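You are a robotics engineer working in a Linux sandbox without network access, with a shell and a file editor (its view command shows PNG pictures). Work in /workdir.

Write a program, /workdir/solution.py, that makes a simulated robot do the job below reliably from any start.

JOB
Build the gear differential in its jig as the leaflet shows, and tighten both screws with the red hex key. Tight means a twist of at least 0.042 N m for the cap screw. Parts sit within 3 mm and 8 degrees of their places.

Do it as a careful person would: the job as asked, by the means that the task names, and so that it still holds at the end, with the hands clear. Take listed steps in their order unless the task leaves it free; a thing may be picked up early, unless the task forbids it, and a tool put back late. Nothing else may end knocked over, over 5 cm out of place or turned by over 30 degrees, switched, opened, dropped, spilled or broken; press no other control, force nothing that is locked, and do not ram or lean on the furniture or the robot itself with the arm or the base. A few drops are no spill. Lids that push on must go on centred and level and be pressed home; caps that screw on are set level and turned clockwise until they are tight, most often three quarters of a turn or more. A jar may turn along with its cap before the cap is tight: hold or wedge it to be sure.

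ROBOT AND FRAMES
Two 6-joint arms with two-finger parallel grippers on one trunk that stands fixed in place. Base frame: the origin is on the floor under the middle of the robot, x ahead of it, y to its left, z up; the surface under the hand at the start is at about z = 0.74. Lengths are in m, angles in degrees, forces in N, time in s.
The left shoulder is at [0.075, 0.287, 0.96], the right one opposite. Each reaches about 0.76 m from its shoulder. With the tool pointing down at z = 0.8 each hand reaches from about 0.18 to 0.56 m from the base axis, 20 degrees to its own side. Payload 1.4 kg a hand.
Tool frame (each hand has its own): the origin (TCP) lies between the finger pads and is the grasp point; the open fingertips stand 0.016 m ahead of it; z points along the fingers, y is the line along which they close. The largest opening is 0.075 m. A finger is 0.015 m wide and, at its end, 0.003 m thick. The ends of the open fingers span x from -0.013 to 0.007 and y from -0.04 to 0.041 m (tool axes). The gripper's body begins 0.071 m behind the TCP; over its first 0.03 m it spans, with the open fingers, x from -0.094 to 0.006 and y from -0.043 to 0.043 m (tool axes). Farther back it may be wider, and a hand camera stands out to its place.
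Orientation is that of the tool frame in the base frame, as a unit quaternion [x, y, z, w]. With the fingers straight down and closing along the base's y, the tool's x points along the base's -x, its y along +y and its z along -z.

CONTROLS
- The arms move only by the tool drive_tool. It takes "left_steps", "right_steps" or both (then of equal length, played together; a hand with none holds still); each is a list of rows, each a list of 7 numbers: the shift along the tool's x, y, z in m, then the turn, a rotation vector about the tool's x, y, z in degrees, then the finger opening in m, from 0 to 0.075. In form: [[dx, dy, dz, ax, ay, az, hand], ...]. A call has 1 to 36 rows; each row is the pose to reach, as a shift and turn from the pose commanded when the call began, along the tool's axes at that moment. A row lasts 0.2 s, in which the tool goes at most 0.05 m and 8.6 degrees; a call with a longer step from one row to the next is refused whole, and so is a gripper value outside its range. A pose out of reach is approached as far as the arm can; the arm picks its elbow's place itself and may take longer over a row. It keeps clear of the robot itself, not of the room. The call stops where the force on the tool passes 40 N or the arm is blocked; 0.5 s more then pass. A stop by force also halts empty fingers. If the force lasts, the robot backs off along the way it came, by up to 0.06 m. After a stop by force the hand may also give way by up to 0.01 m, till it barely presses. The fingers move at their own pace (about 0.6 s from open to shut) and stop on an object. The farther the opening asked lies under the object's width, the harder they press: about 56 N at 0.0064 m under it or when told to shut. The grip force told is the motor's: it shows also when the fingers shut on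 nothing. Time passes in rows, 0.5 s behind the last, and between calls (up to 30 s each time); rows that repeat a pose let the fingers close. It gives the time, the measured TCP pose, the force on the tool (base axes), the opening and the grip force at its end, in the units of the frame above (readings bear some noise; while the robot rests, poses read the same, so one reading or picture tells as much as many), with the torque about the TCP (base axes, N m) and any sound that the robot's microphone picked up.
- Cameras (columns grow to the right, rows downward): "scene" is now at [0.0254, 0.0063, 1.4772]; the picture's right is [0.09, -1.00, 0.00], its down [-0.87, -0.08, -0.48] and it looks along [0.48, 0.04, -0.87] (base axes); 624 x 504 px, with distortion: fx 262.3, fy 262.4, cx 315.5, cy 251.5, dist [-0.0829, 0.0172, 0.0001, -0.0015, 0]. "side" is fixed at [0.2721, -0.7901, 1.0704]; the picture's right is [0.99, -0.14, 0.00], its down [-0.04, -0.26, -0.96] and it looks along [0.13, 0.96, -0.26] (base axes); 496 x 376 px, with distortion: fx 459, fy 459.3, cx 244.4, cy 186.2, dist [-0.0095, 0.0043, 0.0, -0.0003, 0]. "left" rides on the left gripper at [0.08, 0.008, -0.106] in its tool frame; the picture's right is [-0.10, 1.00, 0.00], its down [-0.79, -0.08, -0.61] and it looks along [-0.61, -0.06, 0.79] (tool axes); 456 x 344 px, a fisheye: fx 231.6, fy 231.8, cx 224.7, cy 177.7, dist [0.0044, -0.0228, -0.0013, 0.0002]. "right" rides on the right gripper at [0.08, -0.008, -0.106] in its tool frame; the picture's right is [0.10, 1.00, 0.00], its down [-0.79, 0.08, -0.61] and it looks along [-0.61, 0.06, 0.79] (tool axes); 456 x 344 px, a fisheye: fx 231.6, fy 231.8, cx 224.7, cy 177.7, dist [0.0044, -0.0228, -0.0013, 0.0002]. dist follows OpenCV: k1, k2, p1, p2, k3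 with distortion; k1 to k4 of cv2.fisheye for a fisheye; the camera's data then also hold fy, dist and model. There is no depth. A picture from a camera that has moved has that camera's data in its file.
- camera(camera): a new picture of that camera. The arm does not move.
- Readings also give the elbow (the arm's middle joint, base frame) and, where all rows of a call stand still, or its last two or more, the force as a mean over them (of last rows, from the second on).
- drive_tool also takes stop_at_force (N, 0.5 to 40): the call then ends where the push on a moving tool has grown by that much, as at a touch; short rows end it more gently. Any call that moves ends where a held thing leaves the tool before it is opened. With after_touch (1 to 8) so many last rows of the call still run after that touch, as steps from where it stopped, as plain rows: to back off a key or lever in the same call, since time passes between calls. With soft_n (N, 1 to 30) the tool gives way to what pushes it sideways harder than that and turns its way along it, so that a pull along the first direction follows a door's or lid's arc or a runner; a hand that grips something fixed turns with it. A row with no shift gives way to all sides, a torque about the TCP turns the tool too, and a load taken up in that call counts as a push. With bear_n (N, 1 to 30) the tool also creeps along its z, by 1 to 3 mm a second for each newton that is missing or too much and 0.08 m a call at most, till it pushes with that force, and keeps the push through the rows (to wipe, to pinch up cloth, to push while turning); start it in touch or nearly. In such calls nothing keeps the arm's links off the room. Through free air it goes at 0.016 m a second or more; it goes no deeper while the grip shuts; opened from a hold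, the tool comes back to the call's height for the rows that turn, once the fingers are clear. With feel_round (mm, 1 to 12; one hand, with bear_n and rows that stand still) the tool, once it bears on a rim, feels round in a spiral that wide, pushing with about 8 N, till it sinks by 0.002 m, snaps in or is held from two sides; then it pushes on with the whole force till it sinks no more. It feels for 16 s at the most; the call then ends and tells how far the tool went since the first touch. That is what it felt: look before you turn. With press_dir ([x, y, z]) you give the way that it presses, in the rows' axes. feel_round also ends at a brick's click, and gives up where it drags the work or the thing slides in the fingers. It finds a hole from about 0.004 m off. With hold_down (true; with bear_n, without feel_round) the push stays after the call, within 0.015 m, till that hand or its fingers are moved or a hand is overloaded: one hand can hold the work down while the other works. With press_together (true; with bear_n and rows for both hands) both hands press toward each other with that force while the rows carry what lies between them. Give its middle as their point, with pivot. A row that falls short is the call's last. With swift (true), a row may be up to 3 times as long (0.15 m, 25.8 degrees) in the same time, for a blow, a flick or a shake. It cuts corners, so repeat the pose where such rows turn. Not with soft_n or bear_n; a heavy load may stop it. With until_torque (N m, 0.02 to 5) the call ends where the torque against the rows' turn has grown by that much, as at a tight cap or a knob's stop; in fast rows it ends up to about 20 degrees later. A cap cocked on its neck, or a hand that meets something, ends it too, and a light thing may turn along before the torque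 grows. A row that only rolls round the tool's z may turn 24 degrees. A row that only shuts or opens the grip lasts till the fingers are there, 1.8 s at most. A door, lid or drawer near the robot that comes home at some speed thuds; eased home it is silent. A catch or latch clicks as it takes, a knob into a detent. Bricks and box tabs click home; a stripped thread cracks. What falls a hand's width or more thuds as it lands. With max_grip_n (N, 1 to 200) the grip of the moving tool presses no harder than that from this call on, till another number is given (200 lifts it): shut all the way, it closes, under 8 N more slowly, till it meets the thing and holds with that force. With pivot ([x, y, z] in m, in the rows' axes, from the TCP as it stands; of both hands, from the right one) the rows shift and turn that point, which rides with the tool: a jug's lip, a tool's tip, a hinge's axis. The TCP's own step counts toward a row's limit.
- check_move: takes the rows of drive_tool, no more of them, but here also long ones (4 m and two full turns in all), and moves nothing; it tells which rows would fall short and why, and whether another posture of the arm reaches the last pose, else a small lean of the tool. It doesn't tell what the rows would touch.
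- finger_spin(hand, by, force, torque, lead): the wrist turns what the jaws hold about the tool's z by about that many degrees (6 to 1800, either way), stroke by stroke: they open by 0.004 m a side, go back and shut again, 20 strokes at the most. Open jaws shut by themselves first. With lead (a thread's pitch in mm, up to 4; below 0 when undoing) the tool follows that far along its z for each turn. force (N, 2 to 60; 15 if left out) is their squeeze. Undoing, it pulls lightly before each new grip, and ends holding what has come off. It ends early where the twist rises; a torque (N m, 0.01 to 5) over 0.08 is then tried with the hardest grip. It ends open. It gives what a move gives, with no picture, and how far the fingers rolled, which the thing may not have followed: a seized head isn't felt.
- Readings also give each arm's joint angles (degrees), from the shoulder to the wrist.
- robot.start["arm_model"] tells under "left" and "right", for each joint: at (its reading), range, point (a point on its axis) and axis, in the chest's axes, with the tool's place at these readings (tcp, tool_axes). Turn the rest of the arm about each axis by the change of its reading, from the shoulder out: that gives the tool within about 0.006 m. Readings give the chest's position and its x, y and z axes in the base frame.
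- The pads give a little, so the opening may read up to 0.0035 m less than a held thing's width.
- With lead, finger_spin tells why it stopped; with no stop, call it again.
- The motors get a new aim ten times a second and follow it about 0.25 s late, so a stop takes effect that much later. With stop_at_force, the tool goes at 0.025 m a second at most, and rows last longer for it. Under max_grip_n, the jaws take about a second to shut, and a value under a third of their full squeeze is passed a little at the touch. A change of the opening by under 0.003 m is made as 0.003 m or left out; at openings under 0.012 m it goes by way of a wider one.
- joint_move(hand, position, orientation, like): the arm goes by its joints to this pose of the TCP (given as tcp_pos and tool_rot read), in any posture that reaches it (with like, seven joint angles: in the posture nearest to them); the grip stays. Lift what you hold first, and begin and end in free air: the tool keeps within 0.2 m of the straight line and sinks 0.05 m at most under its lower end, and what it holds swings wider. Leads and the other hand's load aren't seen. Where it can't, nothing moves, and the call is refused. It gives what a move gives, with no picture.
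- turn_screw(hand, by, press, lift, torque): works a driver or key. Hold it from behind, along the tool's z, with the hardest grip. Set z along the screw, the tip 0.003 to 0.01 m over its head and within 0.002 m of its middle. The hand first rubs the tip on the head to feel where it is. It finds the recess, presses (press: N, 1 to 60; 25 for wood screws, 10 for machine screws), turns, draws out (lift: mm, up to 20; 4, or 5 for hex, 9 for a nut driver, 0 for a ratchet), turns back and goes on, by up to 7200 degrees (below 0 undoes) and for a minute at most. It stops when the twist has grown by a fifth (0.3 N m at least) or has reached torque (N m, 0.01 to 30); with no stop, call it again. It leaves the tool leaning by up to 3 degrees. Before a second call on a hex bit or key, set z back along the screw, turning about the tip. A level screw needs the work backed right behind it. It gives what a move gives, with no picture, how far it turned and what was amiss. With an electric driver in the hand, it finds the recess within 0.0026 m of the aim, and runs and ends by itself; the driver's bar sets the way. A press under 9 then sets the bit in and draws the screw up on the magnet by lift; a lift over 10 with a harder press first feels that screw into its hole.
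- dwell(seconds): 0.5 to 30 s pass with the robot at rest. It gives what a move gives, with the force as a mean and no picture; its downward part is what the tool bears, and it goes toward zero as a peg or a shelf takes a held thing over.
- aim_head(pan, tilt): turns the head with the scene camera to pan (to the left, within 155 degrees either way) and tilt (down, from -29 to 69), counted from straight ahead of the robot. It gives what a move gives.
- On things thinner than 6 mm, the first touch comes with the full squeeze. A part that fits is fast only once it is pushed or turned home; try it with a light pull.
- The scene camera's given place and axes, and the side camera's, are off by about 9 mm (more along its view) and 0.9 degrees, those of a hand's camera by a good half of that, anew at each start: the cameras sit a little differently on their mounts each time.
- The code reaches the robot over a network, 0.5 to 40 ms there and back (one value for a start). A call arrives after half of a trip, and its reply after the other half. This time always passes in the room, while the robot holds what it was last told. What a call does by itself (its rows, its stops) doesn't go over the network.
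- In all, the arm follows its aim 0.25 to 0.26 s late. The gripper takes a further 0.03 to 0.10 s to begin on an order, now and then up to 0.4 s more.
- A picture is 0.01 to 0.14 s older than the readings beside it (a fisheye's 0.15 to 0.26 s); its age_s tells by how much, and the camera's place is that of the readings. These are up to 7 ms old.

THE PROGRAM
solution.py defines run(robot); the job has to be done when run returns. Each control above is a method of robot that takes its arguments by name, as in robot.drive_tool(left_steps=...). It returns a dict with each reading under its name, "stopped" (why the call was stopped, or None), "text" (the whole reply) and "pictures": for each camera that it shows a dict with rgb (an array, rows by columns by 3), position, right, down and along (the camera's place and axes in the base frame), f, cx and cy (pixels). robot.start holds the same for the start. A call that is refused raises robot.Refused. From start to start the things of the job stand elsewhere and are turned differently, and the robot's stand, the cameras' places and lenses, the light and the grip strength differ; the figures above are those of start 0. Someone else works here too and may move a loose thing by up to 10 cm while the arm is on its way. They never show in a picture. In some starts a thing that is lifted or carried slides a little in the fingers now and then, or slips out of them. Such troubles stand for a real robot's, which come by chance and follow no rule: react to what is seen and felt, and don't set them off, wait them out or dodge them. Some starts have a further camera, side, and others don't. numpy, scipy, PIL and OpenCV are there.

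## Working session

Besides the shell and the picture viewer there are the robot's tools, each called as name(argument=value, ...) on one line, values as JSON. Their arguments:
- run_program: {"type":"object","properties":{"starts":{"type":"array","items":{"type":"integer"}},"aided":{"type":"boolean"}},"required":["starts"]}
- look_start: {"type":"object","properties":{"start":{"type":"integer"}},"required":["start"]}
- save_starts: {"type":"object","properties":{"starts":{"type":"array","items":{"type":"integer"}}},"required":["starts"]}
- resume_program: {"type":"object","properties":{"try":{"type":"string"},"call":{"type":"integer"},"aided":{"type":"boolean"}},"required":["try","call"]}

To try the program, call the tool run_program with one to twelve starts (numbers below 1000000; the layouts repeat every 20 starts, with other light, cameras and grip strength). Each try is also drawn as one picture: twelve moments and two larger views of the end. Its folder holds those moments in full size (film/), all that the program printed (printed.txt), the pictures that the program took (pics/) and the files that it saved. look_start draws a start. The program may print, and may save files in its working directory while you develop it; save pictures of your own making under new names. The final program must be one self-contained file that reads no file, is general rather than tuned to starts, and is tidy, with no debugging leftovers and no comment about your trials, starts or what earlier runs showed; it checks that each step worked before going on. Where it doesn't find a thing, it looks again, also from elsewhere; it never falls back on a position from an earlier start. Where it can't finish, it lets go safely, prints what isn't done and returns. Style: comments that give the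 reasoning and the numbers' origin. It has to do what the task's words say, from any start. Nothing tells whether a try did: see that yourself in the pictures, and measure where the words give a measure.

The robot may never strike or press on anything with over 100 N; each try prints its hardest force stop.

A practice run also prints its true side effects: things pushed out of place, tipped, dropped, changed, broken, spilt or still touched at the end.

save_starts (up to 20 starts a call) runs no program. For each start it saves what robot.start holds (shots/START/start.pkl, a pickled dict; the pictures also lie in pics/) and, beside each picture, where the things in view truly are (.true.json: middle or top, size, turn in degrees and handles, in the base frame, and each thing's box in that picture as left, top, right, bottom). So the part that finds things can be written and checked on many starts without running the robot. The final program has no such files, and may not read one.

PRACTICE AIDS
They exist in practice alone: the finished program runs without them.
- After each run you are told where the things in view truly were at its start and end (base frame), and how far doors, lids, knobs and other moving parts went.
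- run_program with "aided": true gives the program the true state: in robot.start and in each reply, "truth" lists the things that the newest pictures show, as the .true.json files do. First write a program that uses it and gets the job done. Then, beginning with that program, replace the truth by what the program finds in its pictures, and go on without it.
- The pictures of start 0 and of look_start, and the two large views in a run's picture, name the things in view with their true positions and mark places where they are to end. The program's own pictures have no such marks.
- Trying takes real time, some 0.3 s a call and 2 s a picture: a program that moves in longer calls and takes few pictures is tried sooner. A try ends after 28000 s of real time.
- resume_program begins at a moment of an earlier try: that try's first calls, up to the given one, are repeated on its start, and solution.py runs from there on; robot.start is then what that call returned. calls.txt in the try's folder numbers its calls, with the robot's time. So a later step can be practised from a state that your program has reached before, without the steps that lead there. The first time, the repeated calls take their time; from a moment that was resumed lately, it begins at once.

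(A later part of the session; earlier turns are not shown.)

View /workdir/view/a.png

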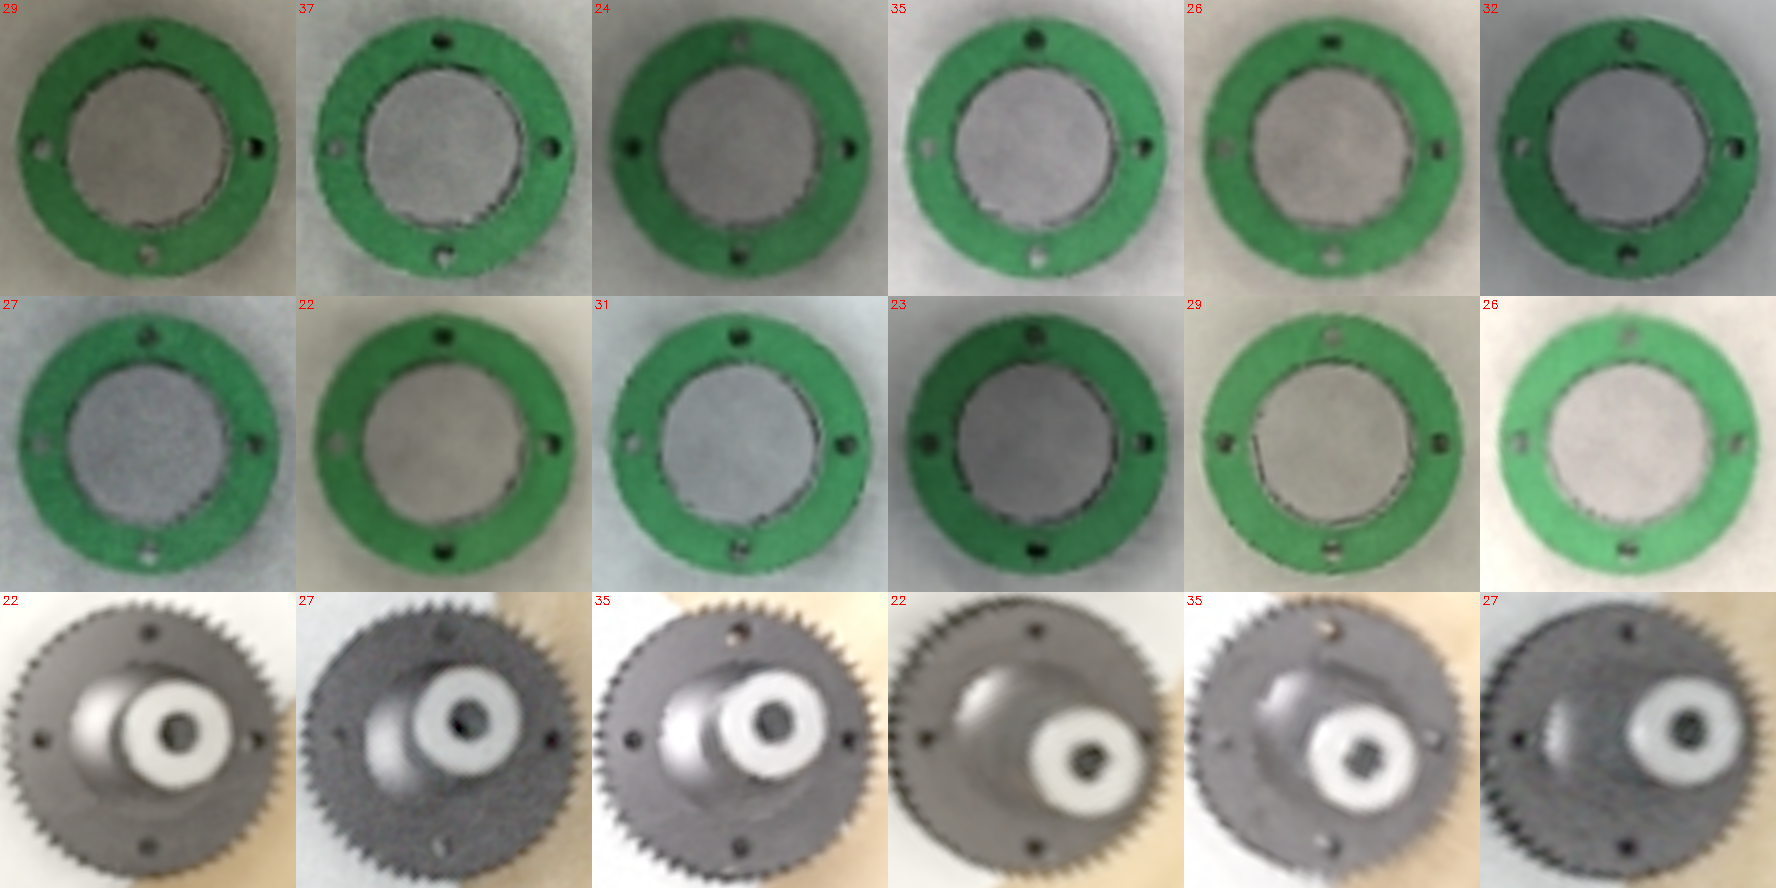

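```bash
cd /workdir && wc -l src/*.py *.py && cat src/a_base.py src/b_shape.py src/c_models.py
```

```text
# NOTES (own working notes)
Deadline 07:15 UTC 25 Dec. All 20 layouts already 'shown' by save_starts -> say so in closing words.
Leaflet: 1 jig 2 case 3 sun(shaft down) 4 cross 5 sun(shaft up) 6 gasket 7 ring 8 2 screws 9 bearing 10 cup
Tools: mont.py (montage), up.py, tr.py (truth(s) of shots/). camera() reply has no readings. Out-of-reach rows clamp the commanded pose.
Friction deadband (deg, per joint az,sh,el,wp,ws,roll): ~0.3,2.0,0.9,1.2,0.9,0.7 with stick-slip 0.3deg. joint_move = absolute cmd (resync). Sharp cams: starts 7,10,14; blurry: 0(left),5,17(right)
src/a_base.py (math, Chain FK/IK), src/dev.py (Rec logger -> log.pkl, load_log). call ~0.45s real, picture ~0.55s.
Pictures right after a move are STALE (arm still moving): need ~0.4-0.5 s extra hold/dwell. Link-vs-motor backlash only ~+-0.1deg. Pulses (1 row, amp 1.4-2x band, from centred cmd) give 0.1-0.5deg steps (slope ~0.45); azimuth needs static edge drive. Dither leaves 0.1-0.5deg.
   138 src/a_base.py
   203 src/b_shape.py
    68 src/c_models.py
   222 src/d_view.py
    79 src/dev.py
   209 src/e_world.py
   159 src/f_motion.py
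   171 src/g_cell.py
    98 src/i_handle.py
    77 aid.py
    25 ds.py
    28 exp1.py
    26 exp10.py
    13 exp11.py
    31 exp12.py
    13 exp13.py
    30 exp14.py
    15 exp15.py
    37 exp2.py
    43 exp3.py
    20 exp4.py
    22 exp5.py
    11 exp6.py
    24 exp7.py
    12 exp8.py
    10 exp9.py
    61 geofit.py
    19 lib.py
    16 mont.py
    19 show.py
  1439 solution.py
    12 t1.py
    19 t10.py
     9 t11.py
    18 t12.py
    15 t13.py
     6 t14.py
    19 t15.py
    14 t2.py
    43 t3.py
    34 t4.py
    25 t5.py
    13 t6.py
    13 t7.py
    19 t8.py
    16 t9.py
    20 tr.py
     8 up.py
  3641 total
import itertools
import math

import numpy as np
import cv2
from scipy.spatial.transform import Rotation

RAD = math.pi / 180
X, Y, Z = np.eye(3)
norm = np.linalg.norm


def unit(v):
    v = np.asarray(v, float)
    return v / (norm(v, axis=-1, keepdims=True) + 1e-12)


def rot(v):
    """Rotation matrix of a rotation vector in radians."""
    return cv2.Rodrigues(np.asarray(v, float))[0]


def rotvec(R):
    return Rotation.from_matrix(R[:3, :3]).as_rotvec()


def frame(p=(0, 0, 0), R=None):
    T = np.eye(4)
    T[:3, 3] = p
    if R is not None:
        T[:3, :3] = R
    return T


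def inv(T):
    return frame(-T[:3, :3].T @ T[:3, 3], T[:3, :3].T)


def apply(T, pts):
    return np.asarray(pts, float) @ T[:3, :3].T + T[:3, 3]


def rx(a):
    c, s = math.cos(a), math.sin(a)
    return np.array([[1, 0, 0], [0, c, -s], [0, s, c]])


def ry(a):
    c, s = math.cos(a), math.sin(a)
    return np.array([[c, 0, s], [0, 1, 0], [-s, 0, c]])


def rz(a):
    c, s = math.cos(a), math.sin(a)
    return np.array([[c, -s, 0], [s, c, 0], [0, 0, 1]])


def wrap(a, period=2 * math.pi):
    return (a + period / 2) % period - period / 2


def nudge(T, d):
    """T shifted by d[:3] and turned about its own origin by d[3:], in the outer axes."""
    return frame(T[:3, 3] + d[:3], rot(d[3:6]) @ T[:3, :3])


def gap(A, B):
    """The d for which nudge(B, d) is A."""
    return np.r_[A[:3, 3] - B[:3, 3], rotvec(A[:3, :3] @ B[:3, :3].T)]


class Chain:
    """Kinematics of one arm, with the link lengths taken from the robot's arm model.

    Joint vectors are in radians and mirrored for the left arm, so both arms share one set of
    formulas: azimuth, shoulder, elbow, wrist pitch, wrist swing (0 is straight) and roll.
    """

    def __init__(self, start, hand):
        m = start["arm_model"][hand]
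        P, A = np.array(m["point"]), np.array(m["axis"])
        self.sign = np.array([1, 1, 1, 1, 1, 1] if A[0][2] > 0 else [-1, 1, 1, 1, -1, -1], float)
        self.base = np.array([P[0][0], P[0][1], P[1][2]]) + np.round(start["chest position"], 3)
        wrist = P[5] + A[5] * np.linalg.lstsq(np.c_[A[5], -A[6]], P[6] - P[5], rcond=None)[0][0]
        self.l = np.round([norm((P[1] - P[0])[:2]), norm(P[3] - P[1]), norm(P[4] - P[3]), norm(wrist - P[4])], 4)
        self.tip = np.array(m["tool_axes"]) @ (np.array(m["tcp"]) - wrist)
        fore = P[4] - P[3]
        self.crank = (m["at"][1] + m["at"][3]) * RAD - math.atan2(norm(fore[:2]), fore[2])
        ends = np.array([self.joints(e) for e in np.array(m["range"]).T])
        self.lo, self.hi = ends.min(0), ends.max(0)

    def joints(self, reading):
        q = np.array(reading, float)[[0, 1, 3, 4, 5, 6]]
        q[4] -= 90
        return q * self.sign * RAD

    def reading(self, q):
        q = q / self.sign / RAD
        return [q[0], q[1], 0.0, q[2], q[3], q[4] + 90, q[5]]

    def links(self, q):
        """The tool's frame, and a point on and the direction of each joint's axis."""
        R1 = rz(q[0])
        out, side = R1[:, 0], R1[:, 1]
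        pts = [self.base, self.base + self.l[0] * out]
        for length, a in zip(self.l[1:], (q[1], q[1] + q[2] - self.crank, q[1] + q[2] + q[3])):
            pts.append(pts[-1] + length * (math.sin(a) * out + math.cos(a) * Z))
        R4 = R1 @ ry(q[1] + q[2] + q[3])
        R = R4 @ rx(q[4]) @ rz(q[5])
        return (frame(pts[4] + R @ self.tip, R), np.array(pts + [pts[4]]),
                np.array([Z, side, side, side, R4[:, 0], R[:, 2]]))

    def fk(self, q):
        return self.links(q)[0]

    def jacobian(self, q):
        T, pts, axes = self.links(q)
        return np.vstack([np.cross(axes, T[:3, 3] - pts).T, axes.T])

    def ik(self, T):
        """Elbow-up joints for the tool frame T (limits unchecked), or None beyond the arm's length."""
        R = T[:3, :3]
        w = T[:3, 3] - R @ self.tip - self.base
        az = math.atan2(w[1], w[0])
        S = rz(-az) @ R
        swing = -math.asin(max(-1, min(1, S[1, 2])))
        pitch = math.atan2(S[0, 2], S[2, 2]) % (2 * math.pi)
        roll = math.atan2(S[1, 0], S[1, 1])
        u = math.hypot(w[0], w[1]) - self.l[0] - self.l[3] * math.sin(pitch)
        v = w[2] - self.l[3] * math.cos(pitch)
        a, b = self.l[1:3]
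        c = (u * u + v * v - a * a - b * b) / (2 * a * b)
        if abs(c) >= 1:
            return None
        bend = math.acos(c)
        q2 = math.atan2(u, v) - math.atan2(b * math.sin(bend), a + b * c)
        q3 = bend + self.crank
        return np.array([az, q2, q3, pitch - q2 - q3, swing, roll])


# ---------------------------------------------------------------------------- solid models

MM = 0.001
# Typical picture colours of an upward face, when the table's wood is scaled to WOOD.
WOOD = (215, 183, 133)
PAINT = dict(wood=WOOD, white=(208, 208, 208), black=(28, 28, 28), dark=(58, 58, 62), finger=(55, 55, 55),
             grey=(160, 160, 164), shade=(85, 85, 90), steel=(170, 170, 172), blue=(98, 134, 168),
             navy=(35, 55, 80), orange=(235, 125, 30), rust=(185, 75, 8), hole=(70, 30, 8), brass=(190, 150, 65),
             gold=(185, 135, 35), green=(95, 175, 120), cyan=(110, 175, 205), red=(235, 65, 50))


class Cone:
    """A cylinder or frustum (mm) from z0 to z1 along the z of the frame `at`; `cut` removes material."""

    def __init__(self, paint, z0, z1, r0, r1=None, at=None, cut=False, edges=True):
        self.paint, self.cut, self.edges = paint, cut, edges
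        self.z, self.r = np.array([z0, z1]) * MM, np.array([r0, r0 if r1 is None else r1]) * MM
        self.T = np.eye(4) if at is None else at
        self.slope = (self.r[1] - self.r[0]) / (self.z[1] - self.z[0])

    def distance(self, pts):
        p = (pts - self.T[:3, 3]) @ self.T[:3, :3]
        side = np.hypot(p[..., 0], p[..., 1]) - self.r[0] - self.slope * (p[..., 2] - self.z[0])
        return np.maximum(side / math.hypot(1, self.slope), np.maximum(self.z[0] - p[..., 2], p[..., 2] - self.z[1]))

    def creases(self, step):
        for z, r in zip(self.z, self.r):
            n = 4 * max(2, round(r * math.pi / 2 / step))
            a = (np.arange(n) + 0.5) * 2 * math.pi / n
            yield (apply(self.T, np.c_[r * np.cos(a), r * np.sin(a), z + 0 * a]),
                   np.c_[-np.sin(a), np.cos(a), 0 * a] @ self.T[:3, :3].T)

    def limbs(self, eye, step):
        """Points on, and directions of, the two lines that outline the mantle as seen from `eye`."""
        e = (eye - self.T[:3, 3]) @ self.T[:3, :3]
        c = (self.r[0] + self.slope * (e[2] - self.z[0])) / (math.hypot(e[0], e[1]) + 1e-9)
        if abs(c) < 0.97:
            for s in (-1, 1):
                a = math.atan2(e[1], e[0]) + s * math.acos(c)
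                yield along(*apply(self.T, np.c_[self.r * math.cos(a), self.r * math.sin(a), self.z]), step)

    def span(self, eye, rays):
        """Where the rays enter and leave."""
        o, d = (eye - self.T[:3, 3]) @ self.T[:3, :3], self.T[:3, :3].T @ rays.T
        dz = d[2] + 1e-12
        s0, s1 = (self.z[0] - o[2]) / dz, (self.z[1] - o[2]) / dz
        r, dr = self.r[0] + self.slope * (o[2] - self.z[0]), self.slope * dz
        a = d[0] ** 2 + d[1] ** 2 - dr ** 2 + 1e-14
        b = o[0] * d[0] + o[1] * d[1] - r * dr
        disc = b * b - a * (o[0] ** 2 + o[1] ** 2 - r * r)
        root = np.sqrt(np.maximum(disc, 0))
        t0, t1 = (-b - root) / a, (-b + root) / a
        t0, t1 = np.where((a < 0) & (dr < 0), -9.0, t0), np.where((a < 0) & (dr > 0), 9.0, t1)
        return np.where(disc < 0, 9.0, np.maximum(t0, np.minimum(s0, s1))), np.minimum(t1, np.maximum(s0, s1))

    def normal(self, pts):
        p = (pts - self.T[:3, 3]) @ self.T[:3, :3]
        n = unit(p * [1, 1, 0]) - self.slope * Z
        n[p[:, 2] < self.z[0] + 1e-6], n[p[:, 2] > self.z[1] - 1e-6] = -Z, Z
        return unit(n) @ self.T[:3, :3].T


class Block:
    """A convex body with eight corners (mm): two quadrilaterals, joined corner to corner."""

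    FACES = ((0, 1, 2, 3), (4, 5, 6, 7), (0, 1, 5, 4), (1, 2, 6, 5), (2, 3, 7, 6), (3, 0, 4, 7))
    EDGES = ((0, 1), (1, 2), (2, 3), (3, 0), (4, 5), (5, 6), (6, 7), (7, 4), (0, 4), (1, 5), (2, 6), (3, 7))

    def __init__(self, paint, corners, at=None, cut=False, edges=True):
        self.paint, self.cut, self.edges = paint, cut, edges
        self.v = apply(np.eye(4) if at is None else at, np.array(corners) * MM)
        f = self.v[np.array(self.FACES)]
        n = unit(np.cross(f[:, 2] - f[:, 0], f[:, 3] - f[:, 1]) * 1e6)
        self.n = n * np.sign(((f.mean(1) - self.v.mean(0)) * n).sum(1))[:, None]
        self.d = (f.mean(1) * self.n).sum(1)

    def distance(self, pts):
        return (pts @ self.n.T - self.d).max(-1)

    def creases(self, step):
        return (along(self.v[i], self.v[j], step) for i, j in self.EDGES)

    def limbs(self, eye, step):
        return ()

    def span(self, eye, rays):
        speed = self.n @ rays.T + 1e-12
        t = (self.d - self.n @ eye)[:, None] / speed
        return np.where(speed < 0, t, -9.0).max(0), np.where(speed > 0, t, 9.0).min(0)

    def normal(self, pts):
        return self.n[(pts @ self.n.T - self.d).argmax(1)]


def along(a, b, step):
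    n = max(1, round(norm(b - a) / step))
    return a + (b - a) * ((np.arange(n) + 0.5) / n)[:, None], np.tile(unit(b - a), (n, 1))


def box(paint, z0, z1, wx, wy, **more):
    return Block(paint, [(sx * wx / 2, sy * wy / 2, z) for z in (z0, z1)
                         for sx, sy in ((-1, -1), (1, -1), (1, 1), (-1, 1))], **more)


def spot(x, y, z=0, turn=0):
    """The frame at (x, y, z) mm in axes turned about z by `turn` degrees."""
    return frame(rz(turn * RAD) @ np.array([x, y, z]) * MM, rz(turn * RAD))


class Shape:
    """Convex pieces laid over one another in order; a later piece overrides the earlier ones."""

    def __init__(self, pieces, step):
        self.pieces, self.step = pieces, step * MM
        self.solid = np.array([not p.cut for p in pieces])
        self.colour = np.array([PAINT[p.paint] for p in pieces], float)
        found = [(pts, tan, np.full(len(pts), i)) for i, p in enumerate(pieces) for pts, tan in p.creases(self.step)]
        pts, tan, owner = (np.concatenate(a) for a in zip(*found))
        hull = pts[self.solid[owner]]
        self.lo, self.hi = hull.min(0), hull.max(0)
        self.mid = (self.lo + self.hi) / 2
        self.radius = norm(hull - self.mid, axis=1).max() + self.step
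        # A piece's edge is an edge of the whole only where there is both air and material round it.
        u = unit(np.cross(tan, [0.31, 0.53, 0.79]))
        v = np.cross(tan, u)
        filled = sum(self.distance(pts + 1e-4 * (math.cos(a) * u + math.sin(a) * v)) < 0 for a in np.arange(12) * 0.524)
        keep = (filled > 0) & (filled < 12) & np.array([p.edges for p in pieces])[owner]
        self.pts, self.tan, self.owner = pts[keep], tan[keep], owner[keep]
        self.skin = pts[(filled > 0) & (filled < 12)]

    def distance(self, pts):
        """About how far the points are from the surface (negative inside)."""
        d = np.full(pts.shape[:-1], 9.0)
        for p in self.pieces:
            d = np.maximum(d, -p.distance(pts)) if p.cut else np.minimum(d, p.distance(pts))
        return d

    def outline(self, eye):
        found = [(pts, tan, np.full(len(pts), i)) for i, p in enumerate(self.pieces) if p.edges and not p.cut
                 for pts, tan in p.limbs(eye, self.step)]
        return [np.concatenate(a) for a in zip((self.pts, self.tan, self.owner), *found)]

    def cast(self, eye, rays):
        """The distance to the first surface along each ray (9 for a miss), and that surface's piece."""
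        spans = np.array([p.span(eye, rays) for p in self.pieces])
        t0, t1 = spans[:, 0], spans[:, 1]
        t = np.where(t0 < t1, np.where(self.solid[:, None], t0, t1), 9.0)
        t[t < 0] = 9.0
        if not self.solid.all():
            inside, probe = np.zeros(t.shape, bool), t + 2e-6
            for j, solid in enumerate(self.solid):
                hit = (t0[j] < probe) & (probe < t1[j])
                inside = inside | hit if solid else inside & ~hit
            t[~inside] = 9.0
        return t.min(0), t.argmin(0)

    def normals(self, pts, piece):
        n = np.zeros_like(pts)
        for i in np.unique(piece):
            n[piece == i] = self.pieces[i].normal(pts[piece == i]) * (1 if self.solid[i] else -1)
        return n


class Thing:
    """A shape at a place."""

    def __init__(self, name, shape, T=None):
        self.name, self.shape, self.T = name, shape, T

    def at(self, T):
        return Thing(self.name, self.shape, T)

    def distance(self, pts):
        return self.shape.distance((pts - self.T[:3, 3]) @ self.T[:3, :3])

    def centre(self):
        return apply(self.T, self.shape.mid)


TABLE = 0.74


def trace(things, eye, rays):
    """Depth, expected colour and index of the thing (-1 for the table) that each ray meets."""
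    depth = np.where(rays[:, 2] < -0.02, (TABLE - eye[2]) / np.minimum(rays[:, 2], -0.02), 8.0)
    colour, which = np.tile(np.array(WOOD, float), (len(rays), 1)), np.full(len(rays), -1)
    for k, thing in enumerate(things):
        shape, R = thing.shape, thing.T[:3, :3]
        to = thing.centre() - eye
        near = np.flatnonzero(rays @ to > math.sqrt(to @ to - shape.radius ** 2) if norm(to) > shape.radius
                              else np.ones(len(rays)))
        if len(near):
            o, d = (eye - thing.T[:3, 3]) @ R, rays[near] @ R
            t, piece = shape.cast(o, d)
            hit = t < depth[near]
            near, t, piece = near[hit], t[hit], piece[hit]
            # The light comes from above: walls look about two thirds as bright as tops.
            up = shape.normals(o + t[:, None] * d[hit], piece) @ R[2]
            depth[near], which[near] = t, k
            colour[near] = shape.colour[piece] * (0.68 + 0.32 * np.maximum(up, -0.5))[:, None]
    return depth, colour, which


def plate():
    return [box("black", 0, 7.8, 179, 179), box("white", 7.8, 7.85, 179, 179)]


def tube(x, y, top, outer, inner=0):
    at = spot(x, y)
    return [Cone("grey", 7.8, top, outer, at=at)] + [Cone("black", 9, top, inner, at=at, cut=True)] * (inner > 0)


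def bolt_circle(paint, z0, z1, r, angles, cut=True):
    return [Cone(paint, z0, z1, r, at=spot(PITCH / MM, 0, 0, a), cut=cut) for a in angles]


def planet(turn):
    at = frame(R=rz(turn * RAD) @ ry(90 * RAD))
    return [Cone("steel", 5, 24.5, 2, at=at), Cone("gold", 8.3, 13.9, 3.1, 6.9, at=at)]


# The kit's dimensions in mm, measured in close pictures. Each part's z is its axis, upward as it is built in;
# the jig and the boards have the base's axes when they stand square to the robot.
PITCH = 22.5 * MM  # radius of the circle of screw holes and dowels
KEY_TUBE = (55, -48)
SHAPES = {
    "jig": Shape([box("blue", 0, 15.2, 83, 118.8), box("grey", 15.2, 42.8, 42.9, 50.6),
                  box("shade", 15.2, 42.8, 20.2, 28.3, cut=True)], 2.5),
    "gear board": Shape(plate() + [box("grey", 7.8, 22.9, 31.3, 39.4, at=spot(-42.1, -42.1)),
                                   box("shade", 7.9, 22.9, 20.4, 28.6, at=spot(-42.1, -42.1), cut=True)]
                        + tube(-55.2, 55, 38.6, 8.4, 4.5) + tube(42, -38, 19.4, 5.5) + tube(0, 25, 13, 3.6), 3),
    "flange board": Shape(plate() + tube(*KEY_TUBE, 43.4, 7.9, 2.2) + tube(-8.1, -22, 22.6, 4.75, 2.4)
                          + tube(-8.1, -66, 22.6, 4.75, 2.4)
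                          + [Cone("dark", 7.8, 16.5, 21.4, at=spot(-45, 45)), Cone("grey", 16.5, 19.3, 15.6, at=spot(-45, 45)),
                             Cone("dark", 7.8, 16, 13.4, at=spot(-58, -25)), Cone("shade", 16, 19.1, 8.6, at=spot(-58, -25))], 3),
    "case": Shape([box("orange", 0, 14.5, 27.6, 19.6), Cone("orange", 14.5, 38.3, 27),
                   Cone("rust", 19.5, 38.3, 17.5, cut=True), Cone("hole", 0, 19.5, 4.4, cut=True)]
                  + [box("rust", 29.5, 38.3, 50.8, 5.2, at=spot(0, 0, 0, a), cut=True) for a in (45, 135)]
                  + bolt_circle("hole", 28, 38.3, 2.4, (0, 180)) + bolt_circle("steel", 38.3, 44, 1.75, (90, 270), False), 1.5),
    "sun": Shape([Cone("steel", 0, 1, 3, 4), Cone("steel", 1, 29.8, 4), Cone("grey", 29.8, 34.1, 14),
                  Cone("grey", 34.1, 38, 14, 7.2)], 1.2),
    "cross": Shape([box("dark", -3.6, 3.6, 10, 10)] + sum((planet(a) for a in (0, 90, 180, 270)), []), 1.2),
    "gasket": Shape([Cone("green", 0, 1.5, 27.1), Cone("green", 0, 1.5, 17.3, cut=True)]
                    + bolt_circle("hole", 0, 1.5, 2.1, (0, 90, 180, 270)), 1.5),
    "ring": Shape([Cone("dark", 0, 7.2, 28.8), Cone("dark", 7.2, 9.9, 17, 12), Cone("grey", 9.9, 21, 9.7),
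                   Cone("black", 0, 21, 4.4, cut=True)] + bolt_circle("black", 0, 7.2, 2.1, (0, 90, 180, 270)), 1.5),
    "bearing": Shape([Cone("steel", 0, 8, 15.9), Cone("cyan", 7.9, 8.02, 14.9), Cone("steel", 7.9, 8.04, 11.7),
                      Cone("shade", 0, 8.04, 10.5, cut=True)], 1.2),
    "cup": Shape([Cone("brass", 0, 22, 8), Cone("hole", 12, 22, 5, cut=True), box("hole", 15, 22, 17, 4.9, cut=True)], 1),
    "screw": Shape([Cone("black", 0, 14, 2), Cone("dark", 14, 18, 3.3)], 0.8),
    "key": Shape([Cone("steel", 0, 65, 1.75), Cone("red", 65, 78.4, 5.8), box("red", 78.4, 94, 54.5, 13.2)], 1.5),
}
# A finger's cross-sections from its tip back: tool z, back edge (x), inner and outer face (y from the gap).
FINGER = ((16, -6, 0, 2.7), (-10.3, -29.2, 0.8, 7.6), (-48.3, -62.8, 3.6, 23), (-54, -76, 3.8, 26.6))
FINGER_FRONT = 5.9


def finger_shape(opening):
    half = opening / MM / 2
    cuts = [[[(x, s * (half + y), z) for x, y in ((FINGER_FRONT, inner), (FINGER_FRONT, outer), (back, outer), (back, inner))]
             for z, back, inner, outer in FINGER] for s in (1, -1)]
    return Shape([Block("finger", c[i] + c[i + 1]) for c in cuts for i in range(3)], 1.5)


# The rest of the hand, a little oversize: slide rails, wrist motors, and the camera on its stalk.
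PALM = Shape([box("finger", -101, -54, 102, 128, at=spot(-44, 0)), Cone("finger", -205, -101, 40, at=spot(-44, 0)),
              box("finger", -140, -112, 110, 30, at=spot(30, 0))], 6)
LENS = Shape([box("finger", -34, 3, 50, 50)], 6)
SHAPES["open"] = finger_shape(0.075)
```

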